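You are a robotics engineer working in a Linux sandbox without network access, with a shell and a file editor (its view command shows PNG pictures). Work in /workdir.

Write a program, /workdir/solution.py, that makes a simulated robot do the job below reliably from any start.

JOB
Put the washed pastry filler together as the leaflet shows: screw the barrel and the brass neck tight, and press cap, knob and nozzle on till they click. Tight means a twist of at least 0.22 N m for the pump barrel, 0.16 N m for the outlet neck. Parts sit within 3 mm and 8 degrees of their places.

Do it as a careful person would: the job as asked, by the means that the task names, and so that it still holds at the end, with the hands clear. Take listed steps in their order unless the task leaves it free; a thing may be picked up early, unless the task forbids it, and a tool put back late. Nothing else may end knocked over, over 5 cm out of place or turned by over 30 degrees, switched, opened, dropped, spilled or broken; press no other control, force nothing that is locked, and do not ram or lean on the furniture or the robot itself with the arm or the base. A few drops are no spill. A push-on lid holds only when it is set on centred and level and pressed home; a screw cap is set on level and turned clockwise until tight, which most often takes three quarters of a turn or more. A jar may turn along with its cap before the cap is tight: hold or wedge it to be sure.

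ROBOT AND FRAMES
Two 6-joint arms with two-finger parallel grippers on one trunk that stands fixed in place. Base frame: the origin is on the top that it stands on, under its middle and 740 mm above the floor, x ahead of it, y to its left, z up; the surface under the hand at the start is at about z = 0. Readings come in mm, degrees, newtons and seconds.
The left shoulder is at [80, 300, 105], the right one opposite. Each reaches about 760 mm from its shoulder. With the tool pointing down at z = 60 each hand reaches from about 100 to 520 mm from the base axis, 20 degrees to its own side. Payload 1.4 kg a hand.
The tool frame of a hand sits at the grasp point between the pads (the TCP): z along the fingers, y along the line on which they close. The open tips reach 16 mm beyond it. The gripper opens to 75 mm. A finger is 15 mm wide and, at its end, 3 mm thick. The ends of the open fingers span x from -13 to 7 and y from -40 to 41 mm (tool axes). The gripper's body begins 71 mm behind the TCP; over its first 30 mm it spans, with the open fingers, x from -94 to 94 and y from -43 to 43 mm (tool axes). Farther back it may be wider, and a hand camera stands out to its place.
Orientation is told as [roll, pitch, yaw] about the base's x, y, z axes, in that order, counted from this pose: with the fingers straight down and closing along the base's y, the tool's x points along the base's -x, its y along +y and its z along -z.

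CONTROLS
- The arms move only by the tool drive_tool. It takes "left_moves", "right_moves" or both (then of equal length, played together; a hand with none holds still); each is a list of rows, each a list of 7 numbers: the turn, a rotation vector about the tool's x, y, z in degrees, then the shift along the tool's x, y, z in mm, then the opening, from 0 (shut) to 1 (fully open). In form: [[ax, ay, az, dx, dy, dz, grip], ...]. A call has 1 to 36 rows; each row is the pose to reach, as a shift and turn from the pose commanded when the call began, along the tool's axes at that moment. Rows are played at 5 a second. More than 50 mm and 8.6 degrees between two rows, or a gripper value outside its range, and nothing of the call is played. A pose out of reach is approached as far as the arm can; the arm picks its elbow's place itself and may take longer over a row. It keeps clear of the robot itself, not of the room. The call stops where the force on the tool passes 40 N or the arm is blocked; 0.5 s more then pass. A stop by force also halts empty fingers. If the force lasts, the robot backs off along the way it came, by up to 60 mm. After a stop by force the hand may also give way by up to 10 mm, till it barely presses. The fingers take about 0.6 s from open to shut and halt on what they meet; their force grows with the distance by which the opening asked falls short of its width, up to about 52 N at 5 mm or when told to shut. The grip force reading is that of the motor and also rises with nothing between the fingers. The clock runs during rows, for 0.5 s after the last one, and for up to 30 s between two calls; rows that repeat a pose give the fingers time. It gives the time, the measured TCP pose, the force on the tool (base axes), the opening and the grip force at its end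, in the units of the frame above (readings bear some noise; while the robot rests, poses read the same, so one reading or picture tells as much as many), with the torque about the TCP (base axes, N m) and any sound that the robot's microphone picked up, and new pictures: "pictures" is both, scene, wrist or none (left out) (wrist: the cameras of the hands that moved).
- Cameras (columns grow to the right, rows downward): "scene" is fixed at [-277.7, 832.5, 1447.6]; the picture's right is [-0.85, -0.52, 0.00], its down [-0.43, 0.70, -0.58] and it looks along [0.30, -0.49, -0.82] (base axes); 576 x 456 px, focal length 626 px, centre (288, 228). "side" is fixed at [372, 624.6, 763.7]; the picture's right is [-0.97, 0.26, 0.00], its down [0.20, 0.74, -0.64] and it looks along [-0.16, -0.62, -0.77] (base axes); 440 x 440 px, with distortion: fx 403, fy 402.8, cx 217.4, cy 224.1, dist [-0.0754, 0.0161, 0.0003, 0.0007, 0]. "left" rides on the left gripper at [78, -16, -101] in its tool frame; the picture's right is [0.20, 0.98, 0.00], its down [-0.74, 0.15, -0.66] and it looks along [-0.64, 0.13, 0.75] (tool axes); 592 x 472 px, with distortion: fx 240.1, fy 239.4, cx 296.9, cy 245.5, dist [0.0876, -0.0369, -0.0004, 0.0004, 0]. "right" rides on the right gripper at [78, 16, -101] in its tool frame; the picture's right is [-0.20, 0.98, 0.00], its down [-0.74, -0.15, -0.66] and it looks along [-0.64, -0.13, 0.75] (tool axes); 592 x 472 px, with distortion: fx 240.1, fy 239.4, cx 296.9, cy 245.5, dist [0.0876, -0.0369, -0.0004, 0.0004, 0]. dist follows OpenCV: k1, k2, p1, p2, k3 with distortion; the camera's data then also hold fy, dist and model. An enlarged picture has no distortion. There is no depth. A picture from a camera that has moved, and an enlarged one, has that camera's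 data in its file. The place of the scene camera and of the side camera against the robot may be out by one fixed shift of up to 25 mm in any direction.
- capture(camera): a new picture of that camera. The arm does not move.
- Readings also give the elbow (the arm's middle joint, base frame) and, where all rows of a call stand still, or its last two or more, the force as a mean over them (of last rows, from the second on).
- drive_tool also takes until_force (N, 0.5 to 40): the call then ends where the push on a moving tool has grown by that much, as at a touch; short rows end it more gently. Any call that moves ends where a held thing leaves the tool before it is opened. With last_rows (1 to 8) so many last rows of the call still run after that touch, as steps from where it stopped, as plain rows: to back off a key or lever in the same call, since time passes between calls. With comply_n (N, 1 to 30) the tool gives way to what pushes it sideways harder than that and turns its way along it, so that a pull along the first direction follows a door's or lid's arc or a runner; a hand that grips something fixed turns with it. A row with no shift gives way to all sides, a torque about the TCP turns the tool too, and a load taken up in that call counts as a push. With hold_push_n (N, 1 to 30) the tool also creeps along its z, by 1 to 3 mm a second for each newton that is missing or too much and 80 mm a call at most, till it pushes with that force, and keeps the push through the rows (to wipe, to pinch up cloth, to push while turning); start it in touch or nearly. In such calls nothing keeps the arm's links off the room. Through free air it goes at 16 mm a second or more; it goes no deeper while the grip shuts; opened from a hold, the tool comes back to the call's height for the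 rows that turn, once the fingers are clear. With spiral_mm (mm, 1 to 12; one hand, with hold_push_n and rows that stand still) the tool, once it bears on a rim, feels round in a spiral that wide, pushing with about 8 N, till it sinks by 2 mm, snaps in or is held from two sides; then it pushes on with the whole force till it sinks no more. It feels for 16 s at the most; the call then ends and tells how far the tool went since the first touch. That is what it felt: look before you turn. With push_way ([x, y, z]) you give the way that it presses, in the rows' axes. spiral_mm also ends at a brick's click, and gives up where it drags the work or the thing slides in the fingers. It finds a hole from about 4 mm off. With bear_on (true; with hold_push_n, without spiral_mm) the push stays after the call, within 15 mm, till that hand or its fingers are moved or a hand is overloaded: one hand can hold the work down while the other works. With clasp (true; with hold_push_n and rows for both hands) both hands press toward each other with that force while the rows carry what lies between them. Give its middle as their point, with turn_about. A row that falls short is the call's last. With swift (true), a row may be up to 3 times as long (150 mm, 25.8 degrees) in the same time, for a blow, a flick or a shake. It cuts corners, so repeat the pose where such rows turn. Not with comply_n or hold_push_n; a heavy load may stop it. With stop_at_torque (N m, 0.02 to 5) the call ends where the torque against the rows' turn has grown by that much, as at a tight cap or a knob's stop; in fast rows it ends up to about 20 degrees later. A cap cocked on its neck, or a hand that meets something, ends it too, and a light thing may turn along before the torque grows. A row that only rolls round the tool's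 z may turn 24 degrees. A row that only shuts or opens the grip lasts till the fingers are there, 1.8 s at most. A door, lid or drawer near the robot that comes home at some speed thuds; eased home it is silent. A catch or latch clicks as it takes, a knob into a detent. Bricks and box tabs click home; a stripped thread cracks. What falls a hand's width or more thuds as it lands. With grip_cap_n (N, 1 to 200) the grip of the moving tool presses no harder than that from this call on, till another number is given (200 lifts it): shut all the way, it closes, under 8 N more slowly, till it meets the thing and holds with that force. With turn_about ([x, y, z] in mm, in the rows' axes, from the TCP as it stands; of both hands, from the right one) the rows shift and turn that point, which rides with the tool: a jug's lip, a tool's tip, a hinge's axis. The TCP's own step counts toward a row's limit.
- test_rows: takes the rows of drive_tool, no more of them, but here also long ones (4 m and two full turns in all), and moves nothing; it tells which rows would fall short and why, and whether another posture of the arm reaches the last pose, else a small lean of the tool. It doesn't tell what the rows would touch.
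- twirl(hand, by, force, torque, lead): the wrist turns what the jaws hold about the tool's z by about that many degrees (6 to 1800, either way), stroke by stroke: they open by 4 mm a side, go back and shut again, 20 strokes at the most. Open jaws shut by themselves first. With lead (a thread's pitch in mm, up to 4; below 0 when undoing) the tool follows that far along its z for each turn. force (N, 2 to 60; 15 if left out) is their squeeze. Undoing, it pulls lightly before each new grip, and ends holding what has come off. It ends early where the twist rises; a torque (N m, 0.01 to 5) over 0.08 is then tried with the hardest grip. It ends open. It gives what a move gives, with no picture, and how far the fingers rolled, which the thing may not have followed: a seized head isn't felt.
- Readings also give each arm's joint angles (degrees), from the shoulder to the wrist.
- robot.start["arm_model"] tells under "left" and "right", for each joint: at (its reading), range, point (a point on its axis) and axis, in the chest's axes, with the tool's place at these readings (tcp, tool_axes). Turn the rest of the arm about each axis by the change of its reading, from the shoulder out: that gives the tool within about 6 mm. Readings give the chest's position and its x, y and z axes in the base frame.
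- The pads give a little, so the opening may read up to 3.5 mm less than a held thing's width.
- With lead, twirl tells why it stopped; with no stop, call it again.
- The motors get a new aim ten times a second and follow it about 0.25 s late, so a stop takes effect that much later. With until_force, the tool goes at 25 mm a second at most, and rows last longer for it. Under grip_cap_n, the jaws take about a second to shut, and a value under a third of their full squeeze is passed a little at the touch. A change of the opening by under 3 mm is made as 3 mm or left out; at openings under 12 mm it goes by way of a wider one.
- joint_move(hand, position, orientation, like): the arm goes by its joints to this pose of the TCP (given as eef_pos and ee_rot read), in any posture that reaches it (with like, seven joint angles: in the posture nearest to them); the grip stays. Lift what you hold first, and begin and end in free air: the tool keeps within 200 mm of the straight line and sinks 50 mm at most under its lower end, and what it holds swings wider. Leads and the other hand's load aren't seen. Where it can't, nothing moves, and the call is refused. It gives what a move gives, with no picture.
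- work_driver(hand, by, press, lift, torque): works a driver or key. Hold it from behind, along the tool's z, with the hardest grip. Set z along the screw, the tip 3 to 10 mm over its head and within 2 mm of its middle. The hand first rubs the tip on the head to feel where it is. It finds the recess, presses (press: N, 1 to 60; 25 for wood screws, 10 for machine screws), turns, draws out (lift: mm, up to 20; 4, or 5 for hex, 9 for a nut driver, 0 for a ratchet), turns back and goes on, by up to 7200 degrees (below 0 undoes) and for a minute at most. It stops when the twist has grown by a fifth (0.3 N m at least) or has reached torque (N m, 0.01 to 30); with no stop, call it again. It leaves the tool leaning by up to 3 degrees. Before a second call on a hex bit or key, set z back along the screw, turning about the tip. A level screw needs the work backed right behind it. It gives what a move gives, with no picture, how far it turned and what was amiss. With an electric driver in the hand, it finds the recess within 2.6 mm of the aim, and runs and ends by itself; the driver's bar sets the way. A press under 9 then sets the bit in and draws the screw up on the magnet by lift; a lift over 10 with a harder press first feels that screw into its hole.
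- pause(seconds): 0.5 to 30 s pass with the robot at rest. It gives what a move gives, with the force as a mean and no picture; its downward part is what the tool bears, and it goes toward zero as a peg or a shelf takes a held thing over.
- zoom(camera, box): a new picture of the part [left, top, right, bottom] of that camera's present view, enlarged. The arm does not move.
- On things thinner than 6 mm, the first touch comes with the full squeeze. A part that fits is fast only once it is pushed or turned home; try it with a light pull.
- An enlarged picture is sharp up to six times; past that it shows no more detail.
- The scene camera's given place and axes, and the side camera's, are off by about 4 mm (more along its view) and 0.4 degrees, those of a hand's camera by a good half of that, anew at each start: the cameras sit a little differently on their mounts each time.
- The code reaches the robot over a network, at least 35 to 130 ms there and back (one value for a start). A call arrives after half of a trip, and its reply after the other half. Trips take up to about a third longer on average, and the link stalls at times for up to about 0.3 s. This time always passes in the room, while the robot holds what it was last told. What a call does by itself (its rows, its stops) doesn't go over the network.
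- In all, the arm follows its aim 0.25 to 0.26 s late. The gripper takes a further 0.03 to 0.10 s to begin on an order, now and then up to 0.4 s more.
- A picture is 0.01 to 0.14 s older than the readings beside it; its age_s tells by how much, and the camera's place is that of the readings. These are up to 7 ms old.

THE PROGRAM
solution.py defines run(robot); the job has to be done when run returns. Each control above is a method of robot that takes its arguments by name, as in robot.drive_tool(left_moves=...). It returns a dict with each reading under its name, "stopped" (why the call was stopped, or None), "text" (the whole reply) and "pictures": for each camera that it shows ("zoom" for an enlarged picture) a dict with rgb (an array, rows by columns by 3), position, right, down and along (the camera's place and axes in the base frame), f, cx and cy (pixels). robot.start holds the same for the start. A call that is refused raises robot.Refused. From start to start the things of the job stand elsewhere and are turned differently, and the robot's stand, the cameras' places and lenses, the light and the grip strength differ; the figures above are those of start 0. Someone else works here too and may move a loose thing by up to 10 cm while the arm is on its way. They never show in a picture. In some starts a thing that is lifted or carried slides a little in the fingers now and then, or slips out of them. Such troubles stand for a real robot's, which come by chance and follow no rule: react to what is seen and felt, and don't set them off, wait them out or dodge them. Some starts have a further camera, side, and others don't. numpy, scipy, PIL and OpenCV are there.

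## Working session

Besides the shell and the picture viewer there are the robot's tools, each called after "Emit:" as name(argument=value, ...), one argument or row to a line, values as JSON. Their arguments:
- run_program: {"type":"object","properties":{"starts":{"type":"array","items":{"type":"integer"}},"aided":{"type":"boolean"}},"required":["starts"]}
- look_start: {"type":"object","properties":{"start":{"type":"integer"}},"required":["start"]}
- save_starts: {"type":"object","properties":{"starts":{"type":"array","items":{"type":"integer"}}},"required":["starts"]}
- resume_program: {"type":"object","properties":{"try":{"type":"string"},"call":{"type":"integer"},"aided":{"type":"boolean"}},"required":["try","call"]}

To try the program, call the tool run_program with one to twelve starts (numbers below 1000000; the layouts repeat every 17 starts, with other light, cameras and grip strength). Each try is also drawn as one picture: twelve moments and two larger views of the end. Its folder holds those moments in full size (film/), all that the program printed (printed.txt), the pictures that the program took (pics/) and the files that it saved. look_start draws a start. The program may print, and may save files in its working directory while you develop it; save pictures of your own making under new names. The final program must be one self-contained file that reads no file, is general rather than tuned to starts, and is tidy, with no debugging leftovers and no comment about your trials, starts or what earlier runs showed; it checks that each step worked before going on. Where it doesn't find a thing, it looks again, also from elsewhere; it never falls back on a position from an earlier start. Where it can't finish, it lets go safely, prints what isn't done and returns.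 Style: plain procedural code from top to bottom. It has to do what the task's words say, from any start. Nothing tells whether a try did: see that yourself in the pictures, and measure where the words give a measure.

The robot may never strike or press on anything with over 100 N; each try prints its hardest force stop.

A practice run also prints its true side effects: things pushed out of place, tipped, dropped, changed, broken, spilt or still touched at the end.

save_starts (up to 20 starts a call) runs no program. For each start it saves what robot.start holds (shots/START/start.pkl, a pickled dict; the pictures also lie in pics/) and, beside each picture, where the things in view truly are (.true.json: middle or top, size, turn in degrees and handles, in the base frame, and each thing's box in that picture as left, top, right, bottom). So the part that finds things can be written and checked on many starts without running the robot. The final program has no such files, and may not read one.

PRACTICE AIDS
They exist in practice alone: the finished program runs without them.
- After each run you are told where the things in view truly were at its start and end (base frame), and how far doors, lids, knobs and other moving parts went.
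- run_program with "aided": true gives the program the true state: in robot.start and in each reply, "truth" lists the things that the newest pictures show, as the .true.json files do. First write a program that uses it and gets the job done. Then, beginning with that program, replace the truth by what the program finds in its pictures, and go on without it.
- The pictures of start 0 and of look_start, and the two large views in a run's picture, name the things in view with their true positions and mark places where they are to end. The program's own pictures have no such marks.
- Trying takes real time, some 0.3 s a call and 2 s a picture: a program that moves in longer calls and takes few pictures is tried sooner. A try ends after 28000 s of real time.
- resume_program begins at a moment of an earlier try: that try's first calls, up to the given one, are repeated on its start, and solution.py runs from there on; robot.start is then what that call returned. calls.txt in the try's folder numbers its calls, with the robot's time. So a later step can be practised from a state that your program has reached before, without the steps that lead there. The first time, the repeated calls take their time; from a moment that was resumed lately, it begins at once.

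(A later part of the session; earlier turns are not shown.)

Emit:
run_program(
  starts=[51,52,59,64,65,53,54,55,56,58,60,62],
  aided=true,
)

```text
start 51: the program ran to its end; ended at 1430 s after 804 calls; force stops 0; side effects: none; picture: runs/029_start51/film.png
truly, at the start (base frame, mm): valve ball middle [255.0, 234.0, 27.0], turned -92.0 degrees; valve ball middle [257.0, 284.0, 27.0], turned -92.0 degrees; valve cage middle [185.0, 364.0, 23.0], turned -89.0 degrees; hopper middle [394.0, 216.0, 56.0], turned -1.0 degrees; hopper cover middle [406.0, 347.0, 27.0], turned -149.0 degrees; gasket middle [316.0, 242.0, 23.0], turned -92.0 degrees; piston middle [379.0, -319.0, 70.0], turned 170.0 degrees; drip collar middle [173.0, -266.0, 7.0], turned -135.0 degrees; pump barrel middle [479.0, -165.0, 20.0], turned 5.0 degrees; barrel cap middle [255.0, -250.0, 20.0], turned 90.0 degrees; plunger knob middle [358.0, -120.0, 17.0], turned 75.0 degrees; outlet neck middle [226.0, -130.0, 16.0], turned 156.0 degrees; nozzle middle [303.0, -182.0, 21.0], turned 136.0 degrees; hopper board middle [343.0, 301.0, 12.0], turned -92.0 degrees; pump board middle [340.0, -255.0, 11.0], turned -90.0 degrees; pastry filler base middle [345.0, 15.0, 25.0], turned -90.0 degrees
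truly, at the end (base frame, mm): valve ball middle [345.0, 93.0, 27.0], turned -87.0 degrees; valve ball middle [344.0, -69.0, 27.0], turned -44.0 degrees; valve cage middle [345.0, 93.0, 44.0], turned 147.0 degrees; hopper middle [345.0, 93.0, 83.0], turned -29.0 degrees; hopper cover middle [344.0, 94.0, 135.0], turned 174.0 degrees; gasket middle [345.0, 4.0, 36.0], turned -128.0 degrees; piston middle [345.0, 3.0, 96.0], turned -148.0 degrees; drip collar middle [345.0, -70.0, 79.0], turned 180.0 degrees; pump barrel middle [345.0, 3.0, 76.0], turned -53.0 degrees; barrel cap middle [345.0, 3.0, 112.0], turned -15.0 degrees; plunger knob middle [345.0, 3.0, 154.0], turned 79.0 degrees; outlet neck middle [344.0, -69.0, 62.0], turned -164.0 degrees; nozzle middle [344.0, -69.0, 100.0], turned 173.0 degrees; hopper board middle [343.0, 301.0, 12.0], turned -92.0 degrees; pump board middle [340.0, -255.0, 11.0], turned -90.0 degrees
The pastry filler is assembled.

start 52: the program ran to its end; ended at 1396 s after 814 calls; force stops 1, the hardest at 40 N; side effects: none; picture: runs/029_start52/film.png
truly, at the start (base frame, mm): valve ball middle [268.0, 396.0, 27.0], turned -83.0 degrees; valve ball middle [262.0, 446.0, 27.0], turned -83.0 degrees; valve cage middle [314.0, 524.0, 35.0], turned -98.0 degrees; hopper middle [417.0, 450.0, 56.0], turned -83.0 degrees; hopper cover middle [419.0, 563.0, 27.0], turned 132.0 degrees; gasket middle [326.0, 413.0, 23.0], turned -83.0 degrees; piston middle [387.0, -120.0, 70.0], turned -32.0 degrees; drip collar middle [224.0, -101.0, 19.0], turned -13.0 degrees; pump barrel middle [379.0, 74.0, 20.0], turned 90.0 degrees; barrel cap middle [187.0, -180.0, 8.0], turned 83.0 degrees; plunger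 knob middle [224.0, -25.0, 25.0], turned -18.0 degrees; outlet neck middle [326.0, 47.0, 27.0], turned -4.0 degrees; nozzle middle [375.0, -67.0, 21.0], turned -21.0 degrees; hopper board middle [344.0, 476.0, 12.0], turned -83.0 degrees; pump board middle [340.0, -55.0, 11.0], turned -90.0 degrees; pastry filler base middle [345.0, 215.0, 25.0], turned -90.0 degrees
truly, at the end (base frame, mm): valve ball middle [345.0, 131.0, 27.0], turned -138.0 degrees; valve ball middle [345.0, 293.0, 27.0], turned -79.0 degrees; valve cage middle [345.0, 293.0, 44.0], turned 178.0 degrees; hopper middle [345.0, 293.0, 83.0], turned -109.0 degrees; hopper cover middle [345.0, 293.0, 135.0], turned 93.0 degrees; gasket middle [345.0, 203.0, 36.0], turned 166.0 degrees; piston middle [345.0, 203.0, 96.0], turned -3.0 degrees; drip collar middle [344.0, 131.0, 79.0], turned -16.0 degrees; pump barrel middle [345.0, 203.0, 76.0], turned 46.0 degrees; barrel cap middle [345.0, 203.0, 112.0], turned 142.0 degrees; plunger knob middle [345.0, 203.0, 154.0], turned 10.0 degrees; outlet neck middle [345.0, 131.0, 62.0], turned -118.0 degrees; nozzle middle [344.0, 131.0, 100.0], turned 148.0 degrees; hopper board middle [344.0, 476.0, 12.0], turned -83.0 degrees; pastry filler base middle [345.0, 215.0, 25.0], turned -90.0 degrees
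The neck slipped out of the fingers; looking for it.
The neck slipped out of the fingers; looking for it.
The pastry filler is assembled.

start 59: the program ran to its end; ended at 1254 s after 727 calls; force stops 0; side effects: none; picture: runs/029_start59/film.png
truly, at the start (base frame, mm): valve ball middle [243.0, 219.0, 27.0], turned -98.0 degrees; valve ball middle [250.0, 269.0, 27.0], turned -98.0 degrees; valve cage middle [159.0, 245.0, 23.0], turned 59.0 degrees; hopper middle [437.0, 306.0, 56.0], turned -114.0 degrees; hopper cover middle [331.0, 323.0, 27.0], turned -98.0 degrees; gasket middle [304.0, 221.0, 23.0], turned -98.0 degrees; piston middle [381.0, -308.0, 70.0], turned -46.0 degrees; drip collar middle [220.0, -363.0, 15.0], turned 140.0 degrees; pump barrel middle [435.0, -158.0, 31.0], turned -135.0 degrees; barrel cap middle [255.0, -250.0, 20.0], turned 90.0 degrees; plunger knob middle [160.0, -187.0, 13.0], turned 14.0 degrees; outlet neck middle [302.0, -182.0, 28.0], turned 8.0 degrees; nozzle middle [343.0, -140.0, 10.0], turned -23.0 degrees; hopper board middle [337.0, 277.0, 12.0], turned -98.0 degrees; pump board middle [340.0, -255.0, 11.0], turned -90.0 degrees; pastry filler base middle [345.0, 15.0, 25.0], turned -90.0 degrees
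truly, at the end (base frame, mm): valve ball middle [345.0, 93.0, 27.0], turned -114.0 degrees; valve ball middle [345.0, -69.0, 27.0], turned -37.0 degrees; valve cage middle [345.0, 93.0, 44.0], turned 58.0 degrees; hopper middle [345.0, 93.0, 83.0], turned -151.0 degrees; hopper cover middle [344.0, 94.0, 135.0], turned -144.0 degrees; gasket middle [345.0, 3.0, 36.0], turned -118.0 degrees; piston middle [345.0, 3.0, 96.0], turned 1.0 degrees; drip collar middle [345.0, -69.0, 79.0], turned 13.0 degrees; pump barrel middle [345.0, 3.0, 76.0], turned -175.0 degrees; barrel cap middle [345.0, 3.0, 112.0], turned 161.0 degrees; plunger knob middle [345.0, 3.0, 154.0], turned -118.0 degrees; outlet neck middle [345.0, -69.0, 62.0], turned -94.0 degrees; nozzle middle [345.0, -69.0, 100.0], turned -141.0 degrees; pump board middle [340.0, -255.0, 11.0], turned -90.0 degrees; hopper board middle [337.0, 277.0, 12.0], turned -98.0 degrees
The pastry filler is assembled.

start 64: the program ran to its end; ended at 1504 s after 914 calls; force stops 0; side effects: none; picture: runs/029_start64/film.png
truly, at the start (base frame, mm): valve ball middle [173.0, -25.0, 27.0], turned -45.0 degrees; valve ball middle [138.0, 11.0, 27.0], turned -45.0 degrees; valve cage middle [39.0, 118.0, 23.0], turned 40.0 degrees; hopper middle [234.0, 169.0, 56.0], turned -85.0 degrees; hopper cover middle [144.0, 108.0, 27.0], turned -45.0 degrees; gasket middle [209.0, 25.0, 23.0], turned -45.0 degrees; piston middle [643.0, -326.0, 70.0], turned 25.0 degrees; drip collar middle [420.0, -465.0, 7.0], turned 115.0 degrees; pump barrel middle [572.0, -152.0, 32.0], turned -42.0 degrees; barrel cap middle [554.0, -395.0, 20.0], turned 138.0 degrees; plunger knob middle [458.0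, -272.0, 25.0], turned -127.0 degrees; outlet neck middle [502.0, -172.0, 15.0], turned 115.0 degrees; nozzle middle [620.0, -240.0, 21.0], turned 72.0 degrees; pump board middle [562.0, -293.0, 11.0], turned -45.0 degrees; pastry filler base middle [375.0, -99.0, 25.0], turned -45.0 degrees; hopper board middle [184.0, 85.0, 12.0], turned -45.0 degrees
truly, at the end (base frame, mm): valve ball middle [434.0, -159.0, 27.0], turned 19.0 degrees; valve ball middle [320.0, -44.0, 27.0], turned -55.0 degrees; valve cage middle [319.0, -44.0, 44.0], turned 113.0 degrees; hopper middle [319.0, -44.0, 83.0], turned -57.0 degrees; hopper cover middle [319.0, -45.0, 135.0], turned -84.0 degrees; gasket middle [383.0, -107.0, 37.0], turned -167.0 degrees; piston middle [383.0, -108.0, 96.0], turned 54.0 degrees; drip collar middle [433.0, -159.0, 79.0], turned 149.0 degrees; pump barrel middle [383.0, -108.0, 76.0], turned -94.0 degrees; barrel cap middle [383.0, -108.0, 112.0], turned 180.0 degrees; plunger knob middle [383.0, -108.0, 154.0], turned -99.0 degrees; outlet neck middle [434.0, -159.0, 62.0], turned -86.0 degrees; nozzle middle [434.0, -159.0, 100.0], turned -116.0 degrees
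The pastry filler is assembled.

start 65: the program ran to its end; ended at 1749 s after 1029 calls; force stops 0; side effects: none; picture: runs/029_start65/film.png
truly, at the start (base frame, mm): valve ball middle [167.0, -25.0, 27.0], turned -44.0 degrees; valve ball middle [131.0, 10.0, 27.0], turned -44.0 degrees; valve cage middle [21.0, 96.0, 23.0], turned -15.0 degrees; hopper middle [192.0, 208.0, 56.0], turned -163.0 degrees; hopper cover middle [136.0, 108.0, 27.0], turned -44.0 degrees; gasket middle [202.0, 25.0, 23.0], turned -44.0 degrees; piston middle [621.0, -301.0, 70.0], turned 5.0 degrees; drip collar middle [460.0, -553.0, 7.0], turned -168.0 degrees; pump barrel middle [578.0, -142.0, 31.0], turned 119.0 degrees; barrel cap middle [438.0, -415.0, 8.0], turned -95.0 degrees; plunger knob middle [407.0, -350.0, 16.0], turned 137.0 degrees; outlet neck middle [505.0, -219.0, 27.0], turned 48.0 degrees; nozzle middle [569.0, -272.0, 21.0], turned 84.0 degrees; pump board middle [562.0, -293.0, 11.0], turned -45.0 degrees; pastry filler base middle [375.0, -99.0, 25.0], turned -45.0 degrees; hopper board middle [176.0, 85.0, 12.0], turned -44.0 degrees
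truly, at the end (base frame, mm): valve ball middle [434.0, -159.0, 27.0], turned 25.0 degrees; valve ball middle [319.0, -44.0, 27.0], turned -60.0 degrees; valve cage middle [319.0, -44.0, 44.0], turned -68.0 degrees; hopper middle [319.0, -44.0, 83.0], turned 130.0 degrees; hopper cover middle [318.0, -44.0, 135.0], turned -79.0 degrees; gasket middle [383.0, -109.0, 37.0], turned -79.0 degrees; piston middle [382.0, -108.0, 96.0], turned 32.0 degrees; drip collar middle [434.0, -159.0, 79.0], turned 16.0 degrees; pump barrel middle [383.0, -108.0, 76.0], turned -174.0 degrees; barrel cap middle [383.0, -108.0, 112.0], turned -42.0 degrees; plunger knob middle [382.0, -108.0, 154.0], turned -96.0 degrees; outlet neck middle [434.0, -159.0, 62.0], turned -134.0 degrees; nozzle middle [434.0, -159.0, 100.0], turned -117.0 degrees
The pastry filler is assembled.

start 53: the program ran to its end; ended at 1503 s after 840 calls; force stops 0; side effects: none; picture: runs/029_start53/film.png
truly, at the start (base frame, mm): valve ball middle [263.0, 108.0, 27.0], turned -91.0 degrees; valve ball middle [264.0, 158.0, 27.0], turned -91.0 degrees; valve cage middle [151.0, 272.0, 10.0], turned 98.0 degrees; hopper middle [444.0, 200.0, 56.0], turned 71.0 degrees; hopper cover middle [338.0, 222.0, 27.0], turned -91.0 degrees; gasket middle [323.0, 117.0, 23.0], turned -91.0 degrees; piston middle [401.0, -179.0, 19.0], turned 179.0 degrees; drip collar middle [132.0, -458.0, 7.0], turned 159.0 degrees; pump barrel middle [456.0, -307.0, 32.0], turned 148.0 degrees; barrel cap middle [187.0, -353.0, 8.0], turned -173.0 degrees; plunger knob middle [370.0, -315.0, 25.0], turned -156.0 degrees; outlet neck middle [236.0, -214.0, 15.0], turned 94.0 degrees; nozzle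 middle [446.0, -407.0, 21.0], turned -48.0 degrees; pump board middle [340.0, -355.0, 11.0], turned -90.0 degrees; hopper board middle [349.0, 177.0, 12.0], turned -91.0 degrees; pastry filler base middle [345.0, -85.0, 25.0], turned -90.0 degrees
truly, at the end (base frame, mm): valve ball middle [345.0, -169.0, 27.0], turned -138.0 degrees; valve cage middle [344.0, -7.0, 44.0], turned 23.0 degrees; hopper middle [345.0, -7.0, 83.0], turned 39.0 degrees; hopper cover middle [345.0, -8.0, 135.0], turned -126.0 degrees; gasket middle [346.0, -97.0, 36.0], turned -128.0 degrees; piston middle [344.0, -97.0, 96.0], turned -90.0 degrees; drip collar middle [344.0, -169.0, 79.0], turned 90.0 degrees; pump barrel middle [345.0, -97.0, 76.0], turned -148.0 degrees; barrel cap middle [345.0, -97.0, 112.0], turned 174.0 degrees; plunger knob middle [344.0, -97.0, 154.0], turned -129.0 degrees; outlet neck middle [345.0, -169.0, 62.0], turned 22.0 degrees; nozzle middle [344.0, -168.0, 100.0], turned -75.0 degrees; pump board middle [340.0, -355.0, 11.0], turned -90.0 degrees
The pastry filler is assembled.

start 54: the program ran to its end; ended at 1228 s after 705 calls; force stops 1, the hardest at 40 N; side effects: none; picture: runs/029_start54/film.png
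truly, at the start (base frame, mm): valve ball middle [265.0, 204.0, 27.0], turned -91.0 degrees; valve ball middle [266.0, 254.0, 27.0], turned -91.0 degrees; valve cage middle [313.0, 277.0, 35.0], turned 78.0 degrees; hopper middle [412.0, 204.0, 56.0], turned -117.0 degrees; hopper cover middle [411.0, 354.0, 27.0], turned 151.0 degrees; gasket middle [325.0, 213.0, 23.0], turned -91.0 degrees; piston middle [457.0, -182.0, 70.0], turned 178.0 degrees; drip collar middle [250.0, -373.0, 15.0], turned -76.0 degrees; pump barrel middle [387.0, -151.0, 32.0], turned 109.0 degrees; barrel cap middle [213.0, -281.0, 17.0], turned 16.0 degrees; plunger knob middle [411.0, -329.0, 25.0], turned -33.0 degrees; outlet neck middle [213.0, -123.0, 16.0], turned -20.0 degrees; nozzle middle [440.0, -235.0, 23.0], turned -104.0 degrees; hopper board middle [351.0, 273.0, 12.0], turned -91.0 degrees; pump board middle [340.0, -255.0, 11.0], turned -90.0 degrees; pastry filler base middle [345.0, 15.0, 25.0], turned -90.0 degrees
truly, at the end (base frame, mm): valve ball middle [345.0, 93.0, 27.0], turned -113.0 degrees; valve ball middle [345.0, -69.0, 27.0], turned -140.0 degrees; valve cage middle [344.0, 93.0, 44.0], turned -33.0 degrees; hopper middle [345.0, 94.0, 83.0], turned -148.0 degrees; hopper cover middle [345.0, 94.0, 135.0], turned 113.0 degrees; gasket middle [345.0, 2.0, 37.0], turned -122.0 degrees; piston middle [346.0, 3.0, 96.0], turned -155.0 degrees; drip collar middle [345.0, -69.0, 79.0], turned 102.0 degrees; pump barrel middle [345.0, 3.0, 76.0], turned 130.0 degrees; barrel cap middle [345.0, 3.0, 112.0], turned -56.0 degrees; plunger knob middle [346.0, 3.0, 154.0], turned -27.0 degrees; outlet neck middle [345.0, -69.0, 62.0], turned -139.0 degrees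; nozzle middle [345.0, -69.0, 100.0], turned -104.0 degrees; hopper board middle [351.0, 273.0, 12.0], turned -91.0 degrees; pump board middle [340.0, -255.0, 11.0], turned -90.0 degrees
The pastry filler is assembled.

start 55: the program ran to its end; ended at 839 s after 459 calls; force stops 0; side effects: filler base was pushed out of place; picture: runs/029_start55/film.png
truly, at the start (base frame, mm): valve ball middle [253.0, 219.0, 27.0], turned -88.0 degrees; valve ball middle [251.0, 269.0, 27.0], turned -88.0 degrees; valve cage middle [168.0, 253.0, 10.0], turned 91.0 degrees; hopper middle [407.0, 259.0, 56.0], turned -88.0 degrees; hopper cover middle [322.0, 336.0, 27.0], turned -88.0 degrees; gasket middle [312.0, 231.0, 23.0], turned -88.0 degrees; piston middle [323.0, -322.0, 70.0], turned -96.0 degrees; drip collar middle [254.0, -373.0, 15.0], turned 99.0 degrees; pump barrel middle [407.0, -245.0, 31.0], turned 66.0 degrees; barrel cap middle [255.0, -250.0, 20.0], turned 90.0 degrees; plunger knob middle [370.0, -335.0, 25.0], turned 91.0 degrees; outlet neck middle [448.0, -103.0, 15.0], turned 97.0 degrees; nozzle middle [286.0, -126.0, 9.0], turned 81.0 degrees; hopper board middle [335.0, 292.0, 12.0], turned -88.0 degrees; pump board middle [340.0, -255.0, 11.0], turned -90.0 degrees; pastry filler base middle [345.0, 15.0, 25.0], turned -90.0 degrees
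truly, at the end (base frame, mm): valve ball middle [362.0, 128.0, 27.0], turned -104.0 degrees; valve ball middle [423.0, 53.0, 42.0], turned 61.0 degrees; valve cage middle [333.0, 87.0, 37.0], turned 22.0 degrees; hopper middle [407.0, 264.0, 56.0], turned -88.0 degrees; hopper cover middle [321.0, 341.0, 27.0], turned -88.0 degrees; gasket middle [312.0, 235.0, 23.0], turned -88.0 degrees; piston middle [323.0, -322.0, 70.0], turned -96.0 degrees; drip collar middle [254.0, -373.0, 15.0], turned 99.0 degrees; pump barrel middle [407.0, -245.0, 31.0], turned 66.0 degrees; barrel cap middle [255.0, -250.0, 20.0], turned 90.0 degrees; plunger knob middle [370.0, -335.0, 25.0], turned 91.0 degrees; outlet neck middle [448.0, -103.0, 15.0], turned 97.0 degrees; nozzle middle [286.0, -126.0, 9.0], turned 81.0 degrees; hopper board middle [335.0, 297.0, 12.0], turned -87.0 degrees; pump board middle [340.0, -255.0, 11.0], turned -90.0 degrees
Not fitted: cage, gasket, barrel, neck, piston, cap, knob, nozzle, collar, hopper, cover

start 56: the program ran to its end; ended at 1183 s after 700 calls; force stops 0; side effects: none; picture: runs/029_start56/film.png
truly, at the start (base frame, mm): valve ball middle [274.0, 389.0, 27.0], turned -80.0 degrees; valve ball middle [265.0, 438.0, 27.0], turned -80.0 degrees; valve cage middle [177.0, 496.0, 23.0], turned 87.0 degrees; hopper middle [427.0, 407.0, 56.0], turned -167.0 degrees; hopper cover middle [383.0, 554.0, 27.0], turned 165.0 degrees; gasket middle [332.0, 409.0, 23.0], turned -80.0 degrees; piston middle [444.0, -67.0, 70.0], turned -133.0 degrees; drip collar middle [135.0, -84.0, 7.0], turned -1.0 degrees; pump barrel middle [410.0, -5.0, 50.0], turned 90.0 degrees; barrel cap middle [181.0, -166.0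, 8.0], turned -179.0 degrees; plunger knob middle [403.0, -132.0, 25.0], turned 66.0 degrees; outlet neck middle [441.0, 71.0, 16.0], turned -155.0 degrees; nozzle middle [333.0, -94.0, 22.0], turned -51.0 degrees; pastry filler base middle [345.0, 215.0, 25.0], turned -90.0 degrees; filler leaflet middle [600.0, 207.0, 133.0], turned -90.0 degrees; hopper board middle [345.0, 473.0, 12.0], turned -80.0 degrees
truly, at the end (base frame, mm): valve ball middle [345.0, 293.0, 27.0], turned -105.0 degrees; valve ball middle [345.0, 131.0, 27.0], turned -147.0 degrees; valve cage middle [345.0, 293.0, 44.0], turned -1.0 degrees; hopper middle [345.0, 293.0, 83.0], turned 167.0 degrees; hopper cover middle [344.0, 294.0, 135.0], turned 127.0 degrees; gasket middle [344.0, 203.0, 37.0], turned 161.0 degrees; piston middle [345.0, 203.0, 96.0], turned -108.0 degrees; drip collar middle [344.0, 131.0, 79.0], turned 13.0 degrees; pump barrel middle [345.0, 203.0, 76.0], turned 91.0 degrees; barrel cap middle [345.0, 203.0, 112.0], turned -114.0 degrees; plunger knob middle [345.0, 203.0, 154.0], turned 95.0 degrees; outlet neck middle [345.0, 131.0, 62.0], turned 59.0 degrees; nozzle middle [345.0, 131.0, 100.0], turned -36.0 degrees; hopper board middle [345.0, 473.0, 12.0], turned -80.0 degrees; pastry filler base middle [345.0, 215.0, 25.0], turned -90.0 degrees
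The neck slipped out of the fingers; looking for it.
The neck slipped out of the fingers; looking for it.
The pastry filler is assembled.

start 58: the program ran to its end; ended at 1376 s after 827 calls; force stops 0; side effects: none; picture: runs/029_start58/film.png
truly, at the start (base frame, mm): valve ball middle [247.0, 277.0, 27.0], turned -102.0 degrees; valve ball middle [257.0, 326.0, 27.0], turned -102.0 degrees; valve cage middle [236.0, 390.0, 35.0], turned 177.0 degrees; hopper middle [425.0, 250.0, 56.0], turned -167.0 degrees; hopper cover middle [342.0, 374.0, 27.0], turned -102.0 degrees; gasket middle [307.0, 274.0, 23.0], turned -102.0 degrees; piston middle [349.0, -261.0, 70.0], turned -40.0 degrees; drip collar middle [186.0, -321.0, 7.0], turned 26.0 degrees; pump barrel middle [457.0, -252.0, 32.0], turned 60.0 degrees; barrel cap middle [163.0, -227.0, 8.0], turned -103.0 degrees; plunger knob middle [239.0, -117.0, 25.0], turned -79.0 degrees; outlet neck middle [385.0, -182.0, 28.0], turned 88.0 degrees; nozzle middle [403.0, -112.0, 22.0], turned 165.0 degrees; hopper board middle [344.0, 327.0, 12.0], turned -102.0 degrees; pump board middle [350.0, -201.0, 11.0], turned -91.0 degrees; pastry filler base middle [345.0, 65.0, 25.0], turned -90.0 degrees
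truly, at the end (base frame, mm): valve ball middle [345.0, 143.0, 27.0], turned -140.0 degrees; valve ball middle [345.0, -19.0, 27.0], turned -154.0 degrees; valve cage middle [344.0, 143.0, 44.0], turned 153.0 degrees; hopper middle [344.0, 143.0, 83.0], turned 163.0 degrees; hopper cover middle [343.0, 143.0, 135.0], turned -139.0 degrees; gasket middle [344.0, 54.0, 36.0], turned -116.0 degrees; piston middle [345.0, 53.0, 96.0], turned 49.0 degrees; drip collar middle [344.0, -19.0, 79.0], turned 28.0 degrees; pump barrel middle [345.0, 53.0, 76.0], turned -174.0 degrees; barrel cap middle [345.0, 53.0, 112.0], turned 109.0 degrees; plunger knob middle [345.0, 53.0, 154.0], turned -53.0 degrees; outlet neck middle [345.0, -19.0, 62.0], turned 134.0 degrees; nozzle middle [345.0, -19.0, 100.0], turned 168.0 degrees; hopper board middle [344.0, 327.0, 12.0], turned -102.0 degrees; pump board middle [350.0, -202.0, 11.0], turned -91.0 degrees
The pastry filler is assembled.

start 60: the program ran to its end; ended at 1213 s after 736 calls; force stops 0; side effects: none; picture: runs/029_start60/film.png
truly, at the start (base frame, mm): valve ball middle [255.0, 160.0, 27.0], turned -90.0 degrees; valve ball middle [255.0, 210.0, 27.0], turned -90.0 degrees; valve cage middle [194.0, 250.0, 23.0], turned 111.0 degrees; hopper middle [410.0, 195.0, 56.0], turned -90.0 degrees; hopper cover middle [437.0, 306.0, 27.0], turned -111.0 degrees; gasket middle [315.0, 170.0, 23.0], turned -90.0 degrees; piston middle [478.0, -110.0, 10.0], turned 172.0 degrees; drip collar middle [262.0, -413.0, 18.0], turned -180.0 degrees; pump barrel middle [450.0, -317.0, 32.0], turned 165.0 degrees; barrel cap middle [236.0, -343.0, 20.0], turned 0.0 degrees; plunger knob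 middle [359.0, -383.0, 25.0], turned 136.0 degrees; outlet neck middle [423.0, -383.0, 27.0], turned -73.0 degrees; nozzle middle [256.0, -216.0, 21.0], turned 74.0 degrees; pump board middle [340.0, -305.0, 11.0], turned -90.0 degrees; hopper board middle [340.0, 230.0, 12.0], turned -90.0 degrees; pastry filler base middle [345.0, -35.0, 25.0], turned -90.0 degrees
truly, at the end (base frame, mm): valve ball middle [345.0, -119.0, 27.0], turned -150.0 degrees; valve ball middle [345.0, 43.0, 27.0], turned 161.0 degrees; valve cage middle [345.0, 43.0, 44.0], turned 135.0 degrees; hopper middle [345.0, 43.0, 83.0], turned -112.0 degrees; hopper cover middle [345.0, 42.0, 135.0], turned -153.0 degrees; gasket middle [344.0, -48.0, 37.0], turned -53.0 degrees; piston middle [345.0, -47.0, 96.0], turned -135.0 degrees; drip collar middle [345.0, -119.0, 79.0], turned -23.0 degrees; pump barrel middle [345.0, -47.0, 76.0], turned -175.0 degrees; barrel cap middle [345.0, -47.0, 112.0], turned 111.0 degrees; plunger knob middle [345.0, -47.0, 154.0], turned -170.0 degrees; outlet neck middle [345.0, -119.0, 62.0], turned -103.0 degrees; nozzle middle [345.0, -119.0, 100.0], turned -108.0 degrees; pump board middle [340.0, -305.0, 11.0], turned -90.0 degrees; hopper board middle [340.0, 230.0, 12.0], turned -90.0 degrees
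The pastry filler is assembled.

start 62: the program ran to its end; ended at 1765 s after 1046 calls; force stops 0; side effects: none; picture: runs/029_start62/film.png
truly, at the start (base frame, mm): valve ball middle [255.0, 210.0, 27.0], turned -90.0 degrees; valve ball middle [255.0, 260.0, 27.0], turned -90.0 degrees; valve cage middle [289.0, 443.0, 10.0], turned -14.0 degrees; hopper middle [410.0, 245.0, 56.0], turned -90.0 degrees; hopper cover middle [391.0, 363.0, 27.0], turned -81.0 degrees; gasket middle [315.0, 220.0, 23.0], turned -90.0 degrees; piston middle [400.0, -334.0, 70.0], turned 127.0 degrees; drip collar middle [162.0, -356.0, 7.0], turned -130.0 degrees; pump barrel middle [333.0, -312.0, 32.0], turned -116.0 degrees; barrel cap middle [255.0, -250.0, 20.0], turned 90.0 degrees; plunger knob middle [354.0, -170.0, 25.0], turned -135.0 degrees; outlet neck middle [223.0, -128.0, 16.0], turned 157.0 degrees; nozzle middle [454.0, -256.0, 21.0], turned 60.0 degrees; hopper board middle [340.0, 280.0, 12.0], turned -90.0 degrees; pump board middle [340.0, -255.0, 11.0], turned -90.0 degrees; pastry filler base middle [345.0, 15.0, 25.0], turned -90.0 degrees
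truly, at the end (base frame, mm): valve ball middle [345.0, -69.0, 27.0], turned 55.0 degrees; valve ball middle [345.0, 93.0, 27.0], turned -153.0 degrees; valve cage middle [345.0, 93.0, 44.0], turned -34.0 degrees; hopper middle [345.0, 93.0, 83.0], turned -122.0 degrees; hopper cover middle [345.0, 93.0, 135.0], turned -133.0 degrees; gasket middle [345.0, 2.0, 37.0], turned -139.0 degrees; piston middle [346.0, 3.0, 96.0], turned 178.0 degrees; drip collar middle [344.0, -69.0, 79.0], turned -147.0 degrees; pump barrel middle [345.0, 3.0, 76.0], turned 102.0 degrees; barrel cap middle [345.0, 3.0, 112.0], turned 84.0 degrees; plunger knob middle [346.0, 3.0, 154.0], turned -52.0 degrees; outlet neck middle [345.0, -69.0, 62.0], turned -119.0 degrees; nozzle middle [345.0, -69.0, 100.0], turned 175.0 degrees; hopper board middle [339.0, 280.0, 12.0], turned -90.0 degrees; pump board middle [340.0, -254.0, 11.0], turned -90.0 degrees
The pastry filler is assembled.
```

```bash
cd /workdir && grep -v reach runs/029_start55/log.txt | cut -c1-180 | sed -n '1,200p' | grep -v 'slid?' | tail -120
```

```text
[131|375]   see cage (0.63 0.92 2.57 [0.7 0.1 -0.5 -0.4 -1.0 0.3]) 0 [ 45.5 -83.1  -1.8] tilt 100/95
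[135|379] == CP 135 cage 
[139|388] inspect cage [154.8 254.5 9.2] 0.69 [ 46.8 -83.2  -1.7] tilt 100/98
[139|413] plan cage left lean 90 G [15.5 0.0 33.0] first 40.41 last inf onward 56.46 48
[142|425]   see cage (0.53 0.95 1.30 [0.6 0.9 0.3 -1.3 -1.5 -0.3]) 1 [ 47.9 -83.8   1.1] tilt 98/98
[147|430]   see cage (0.41 0.85 0.95 [-0.14 0.54 0.04 0.05 -0.05 0.52]) 1 [ 48.1 -83.9   1.2] tilt 98/98
[152|433]   close cage [0.7 1.1 -0.4 -0.2 0.2 0.4]
[153|435]   gap 3.10 4
[155|438]   see cage (0.10 0.28 0.46 [0.66 0.81 -0.25 0.83 -0.61 -0.44]) 1 [ 42.8 -86.   -1.9] tilt 99/97
[155|438]   see cage (0.28 0.22 1.04 [5.1 1.3 -1.7 3.0 -8.1 0.5]) 1 [ 42.8 -86.   -1.9] tilt 99/97
[155|438]   set down [186.1 3.9 16.1] 12 74.55
[157|446]   see cage (0.30 0.22 0.55 [5.6 0.5 -1.4 -0.0 -5.5 -0.6]) 0 [71.3 44.6  2. ] tilt 93/90
[157|446]   see cage (0.68 0.11 1.73 [-2.0 0.9 -6.5 1.1 6.3 -0.1]) 0 [71.3 44.6  2. ] tilt 93/90
[164|458] == CP 164 cage 
[168|466] inspect cage [170.0 20.0 12.9] 0.75 [80.6 47.3 -1.3] tilt 101/98
[168|467] plan cage left lean 58 G [12.6 0.0 47.1] first 18.85 last 12.67 onward 12.67 0
[171|471]   see cage (0.65 1 3.79 [0.9 -2.2 0.1 -1.8 -4.5 -0.6]) 1 [79.8 48.4  1.4] tilt 96/98
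[176|477]   see cage (0.63 0.94 0.93 [-0.03 0.58 0.22 0.04 -0.08 0.14]) 1 [79.8 48.1  1.5] tilt 96/98
[181|481]   close cage [1.1 0.1 -0.0 0.2 0.5 0.3]
[182|482]   gap 3.10 4
[184|485]   see cage (0.71 0.26 1.71 [2.1 0.7 0.9 0.2 -3.7 -1.0]) 1 [83.3 54.   0.9] tilt 99/103
[184|485]   see cage (0.70 0.26 0.42 [2.1 0.7 0.7 0.2 -3.8 -1.4]) 1 [83.3 54.   0.9] tilt 99/103
[187|495]   see cage (0.78 0.27 0.44 [2.4 0.7 1.6 0.4 -3.6 -1.4]) 0 [-22.5  38.4  -0.6] tilt 1/4
[187|495]   see cage (0.77 0.27 0.29 [2.5 0.7 1.9 0.5 -3.5 -1.6]) 0 [-22.5  38.4  -0.6] tilt 1/4
[187|495]   over seat [0.3 0.6 -1.6 -0.5 -0.2 -0.0]
[189|499]   see cage (0.74 0.26 0.24 [1.9 0.7 0.6 0.2 -3.8 -1.4]) 0 [-22.4  37.7   0.7] tilt 0/4
[189|499]   see cage (0.73 0.26 0.16 [2.2 0.7 1.3 0.3 -3.5 -1.3]) 0 [-22.4  37.7   0.7] tilt 0/4
[189|499]   over seat [0.17 -0.04 -0.33 -0.07 -0.06 -0.02]
[190|500] == CP 190 cage held 291
[192|503]   see cage (0.69 0.28 0.42 [2.7 0.9 2.9 1.0 -3.0 -2.4]) 0 [-23.2  38.7   0.2] tilt 2/2
[192|503]   see cage (0.68 0.28 0.29 [2.6 0.8 2.7 0.9 -3.1 -2.3]) 0 [-23.2  38.7   0.2] tilt 2/2
[192|504]   depth -0.19 [-0.4 0.5 3.8] [0.00 0.00 0.00 0.00 0.00 0.00]
[194|507]   see cage (0.67 0.28 0.43 [2.6 0.9 3.0 1.2 -2.8 -2.9]) 0 [-22.6  38.8  -1.3] tilt 2/2
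[194|507]   see cage (0.68 0.28 0.42 [2.7 1.0 3.3 1.3 -2.7 -3.2]) 0 [-22.6  38.8  -1.3] tilt 2/2
[194|507]   depth 1.31 [-0.8 -2.0 6.1] [0.00 0.00 0.00 0.00 0.00 0.00]
[196|516]   see cage (0.67 0.28 0.41 [2.7 0.9 3.2 1.3 -2.8 -3.2]) 0 [-22.8  38.1  -0. ] tilt 2/2
[196|516]   see cage (0.68 0.27 0.39 [2.8 1.0 3.5 1.4 -2.7 -3.3]) 0 [-22.8  38.1  -0. ] tilt 2/2
[196|516]   depth 0.04 [-0.5 -0.4 4.8] [0.00 0.00 0.00 0.00 0.00 0.00]
[200|521]   see cage (0.72 0.27 0.11 [2.2 0.7 1.5 0.5 -3.5 -1.8]) 0 [-21.6  37.4   0.9] tilt 0/4
[200|522]   see cage (0.73 0.27 0.10 [2.2 0.7 1.5 0.5 -3.5 -1.9]) 0 [-21.6  37.4   0.9] tilt 0/4
[200|522]   over seat [-0.23 -0.01 0.91 -0.17 0.29 -0.09]
[202|524] == CP 202 cage held 291
[204|528]   see cage (0.69 0.27 0.22 [2.6 0.8 2.7 1.0 -3.1 -2.8]) 0 [-22.7  38.2  -0.3] tilt 2/2
[204|528]   see cage (0.69 0.26 0.21 [2.6 0.9 2.8 1.1 -3.0 -2.9]) 0 [-22.7  38.2  -0.3] tilt 2/2
[204|528]   depth 0.35 [-0.5 -0.1 5.7] [0.00 0.00 0.00 0.00 0.00 0.00]
[206|531]   see cage (0.70 0.27 0.41 [3.0 1.0 4.0 1.6 -2.6 -3.8]) 0 [-22.3  38.   -1.4] tilt 2/1
[206|532]   see cage (0.70 0.27 0.37 [3.0 1.0 4.0 1.6 -2.6 -3.9]) 0 [-22.3  38.   -1.4] tilt 2/1
[206|532]   depth 1.43 [1.1 2.1 5.4] [0.00 0.00 0.00 0.00 0.00 0.00]
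[208|539]   see cage (0.69 0.26 0.09 [2.2 0.7 1.5 0.6 -3.4 -2.2]) 0 [-21.7  38.1   0.1] tilt 2/2
[208|540]   see cage (0.69 0.26 0.08 [2.2 0.7 1.5 0.6 -3.4 -2.2]) 0 [-21.7  38.1   0.1] tilt 2/2
[208|540]   depth -0.12 [-0.8 0.2 4.5] [0.00 0.00 0.00 0.00 0.00 0.00]
[211|544]   see cage (0.76 0.28 0.09 [2.5 0.7 2.0 0.6 -3.4 -2.1]) 0 [-21.9  38.2  -0.2] tilt 1/3
[211|545]   see cage (0.75 0.28 0.08 [2.5 0.7 2.1 0.6 -3.4 -2.1]) 0 [-21.9  38.2  -0.2] tilt 1/3
[211|545]   over seat [-0.4 0.7 1.8 0.2 0.5 -0.1]
[213|548]   see cage (0.70 0.28 0.07 [1.9 0.7 0.9 0.4 -3.6 -2.2]) 0 [-22.3  38.6   0.9] tilt 0/4
[213|548]   see cage (0.70 0.28 0.06 [1.8 0.6 0.8 0.4 -3.6 -2.2]) 0 [-22.3  38.6   0.9] tilt 0/4
[213|548]   over seat [-0.73 0.41 0.86 0.06 0.20 0.05]
[217|552] == CP 217 cage held 291
[219|556]   see cage (0.69 0.27 0.11 [2.5 0.8 2.4 0.9 -3.1 -2.6]) 0 [-22.4  38.3  -0.1] tilt 2/2
[219|556]   see cage (0.70 0.27 0.12 [2.6 0.8 2.8 1.0 -3.0 -2.8]) 0 [-22.4  38.3  -0.1] tilt 2/2
[219|556]   depth 0.13 [-0.9 0.9 5.4] [0.00 0.00 0.00 0.00 0.00 0.00]
[221|559]   see cage (0.69 0.27 0.09 [2.5 0.8 2.3 0.8 -3.2 -2.5]) 0 [-21.2  36.9  -1.4] tilt 2/2
[221|559]   see cage (0.69 0.27 0.08 [2.5 0.8 2.3 0.8 -3.2 -2.5]) 0 [-21.2  36.9  -1.4] tilt 2/2
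[221|559]   depth 1.46 [1.3 1.4 5.4] [0.00 0.00 0.00 0.00 0.00 0.00]
[223|566]   see cage (0.69 0.26 0.14 [2.6 0.9 3.0 1.2 -2.9 -3.2]) 0 [-21.9  38.   -0.3] tilt 2/2
[223|566]   see cage (0.69 0.26 0.15 [2.7 0.9 3.1 1.3 -2.8 -3.3]) 0 [-21.9  38.   -0.3] tilt 2/2
[223|566]   depth 0.33 [-0.6 -0.6 4.7] [0.00 0.00 0.00 0.00 0.00 0.00]
[225|569]   see cage (0.67 0.28 0.06 [2.1 0.7 1.5 0.6 -3.4 -2.5]) 0 [-22.2  38.    0.5] tilt 1/3
[225|569]   see cage (0.67 0.28 0.06 [2.1 0.7 1.5 0.6 -3.3 -2.6]) 0 [-22.2  38.    0.5] tilt 1/3
[225|569]   over seat [-0.9 1.1 0.5 0.1 0.8 -0.1]
[229|573] == CP 229 cage held 291
[231|575]   see cage (0.70 0.27 0.11 [2.5 0.7 2.5 0.9 -3.1 -3.1]) 0 [-22.1  36.9  -0.3] tilt 2/2
[231|575]   see cage (0.71 0.27 0.09 [2.4 0.7 2.2 0.9 -3.2 -3.1]) 0 [-22.1  36.9  -0.3] tilt 2/2
[231|575]   depth 0.28 [-1.0 -0.3 5.9] [0.00 0.00 0.00 0.00 0.00 0.00]
[233|578]   see cage (0.69 0.27 0.05 [2.2 0.7 1.5 0.6 -3.4 -2.1]) 0 [-21.5  37.4  -1.3] tilt 2/1
[233|579]   see cage (0.69 0.27 0.04 [2.1 0.7 1.5 0.6 -3.4 -2.1]) 0 [-21.5  37.4  -1.3] tilt 2/1
[233|579]   depth 1.28 [1.2 -2.7 5.4] [0.00 0.00 0.00 0.00 0.00 0.00]
[235|586]   see cage (0.69 0.27 0.08 [2.5 0.8 2.4 0.9 -3.1 -2.7]) 0 [-22.7  37.5  -0.1] tilt 2/2
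[235|586]   see cage (0.69 0.27 0.07 [2.5 0.8 2.4 0.9 -3.1 -2.7]) 0 [-22.7  37.5  -0.1] tilt 2/2
[235|586]   depth 0.08 [-1.7 -0.4 5.3] [0.00 0.00 0.00 0.00 0.00 0.00]
[236|588]   set down [183.0 1.5 15.5] 0 inf
[236|588]   set down [190.5 10.5 15.5] 0 inf
[236|588]   set down [192.5 22.0 15.5] 0 inf
[236|588]   set down [188.5 33.0 15.5] 0 inf
[236|588] no route [-69.8 12.4 120.0 44.1 -60.6 87.3] [-85.6 100.0 94.2 -187.8 -29.1 -161.8]
[241|593] == CP 241 cage 
[245|598] inspect cage [333.6 90.3 73.6] 0 None
[258|624] search cage 0 170 6 [283  34  10] yaw -141 tilt 103
[263|637] inspect cage [268.8 33.6 8.4] 0.67 [20.7 56.6 -1.1] tilt 104/103
[263|649] plan cage left lean 58 G [12.6 0.0 47.1] first 86.54 last 12.67 onward 12.67 48
[266|659]   see cage (0.57 0.89 7.01 [-0.3 3.0 0.9 2.2 -0.7 -11.1]) 1 [20.8 55.7  1.2] tilt 102/103
[269|664]   see cage (0.44 0.84 0.63 [0.0 0.2 -0.1 -0.3 -0.1 -1.3]) 1 [21.  55.9  0.9] tilt 102/103
[274|669] STOP drive_tool stopped in row 2 (left hand): the force on the tool changed by as much as was asked; the commanded pose now li
[275|671] == CP 275 cage 
[279|679] inspect cage [269.6 34.0 10.8] 0.72 [27.6 58.  -2.1] tilt 97/98
[279|691] plan cage right lean -90 G [-15.5 0.0 25.0] first 26.53 last inf onward 76.90 48
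[283|708]   see cage (0.59 0.91 1.78 [-0.9 0.9 3.3 -0.1 1.4 -0.3]) 0 [26.9 57.6  0.8] tilt 99/98
[287|712]   see cage (0.57 0.91 1.30 [-0.70 0.16 0.89 -0.09 0.43 0.37]) 0 [26.7 57.5  0.8] tilt 99/98
[293|716]   close cage [0.91 0.24 0.30 0.08 0.41 -0.09]
[294|717]   gap 3.10 4
[296|720]   see cage (0.59 0.69 0.63 [-1.6 0.7 -0.8 0.4 2.5 0.3]) 0 [27.1 57.  -0.1] tilt 100/97
[296|721]   set down [130.0 -122.8 14.1] 0 76.72
[298|726]   see cage (0.59 0.69 0.03 [0.14 -0.04 0.04 -0.03 -0.22 -0.01]) 0 [120.  103.2  -0.2] tilt 97/94
[305|735] == CP 305 cage 
[309|741] inspect cage [130.0 -100.0 10.9] 0.68 [120.2 108.1  -3.3] tilt 99/98
[309|754] plan cage left lean 58 G [12.6 0.0 47.1] first 62.84 last 12.65 onward 12.65 48
[313|769]   see cage (0.66 1 2.05 [0.5 -0.5 1.5 -2.1 -1.9 0.6]) 1 [119.  107.8   0.7] tilt 97/98
[318|773]   see cage (0.65 1 1.09 [-0.33 0.33 0.17 -0.25 -0.15 0.15]) 1 [118.9 107.8   0.9] tilt 97/98
[322|775]   close cage [0.72 -0.35 -0.33 0.02 0.22 -0.11]
[323|776]   gap 3.10 4
[325|779]   see cage (0.74 0.19 2.09 [5.7 0.7 -1.3 0.6 -5.6 -0.3]) 1 [115.  109.9  -2.7] tilt 98/104
[325|779]   see cage (0.63 0.22 0.58 [5.1 0.8 -3.1 0.8 -6.2 -0.9]) 1 [115.  109.9  -2.7] tilt 98/104
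[328|788]   see cage (0.47 0.23 0.83 [-0.6 1.3 -0.3 0.5 3.7 -0.6]) 0 [-21.8  40.5   1.6] tilt 0/6
[328|788]   see cage (0.75 0.19 0.25 [6.1 0.6 -0.3 0.2 -5.5 -0.3]) 0 [-21.8  40.5   1.6] tilt 0/6
[328|789]   over seat [0.4 -0.3 -1.4 -0.3 -0.2 -0.2]
[330|792]   see cage (0.46 0.23 0.53 [-0.6 1.2 -0.3 0.4 3.6 -0.3]) 0 [-21.5  39.4   2.6] tilt 0/6
[330|792]   see cage (0.46 0.23 0.42 [-0.7 1.3 -0.7 0.3 3.6 -0.0]) 0 [-21.5  39.4   2.6] tilt 0/6
[330|792]   over seat [-0.2 -1.7 -0.5 -0.4 0.1 -0.2]
[334|796] == CP 334 cage held 291
[336|799]   see cage (0.46 0.23 0.41 [-0.7 1.2 -0.6 0.3 3.6 -0.0]) 0 [-22.1  41.8   1. ] tilt 2/4
```

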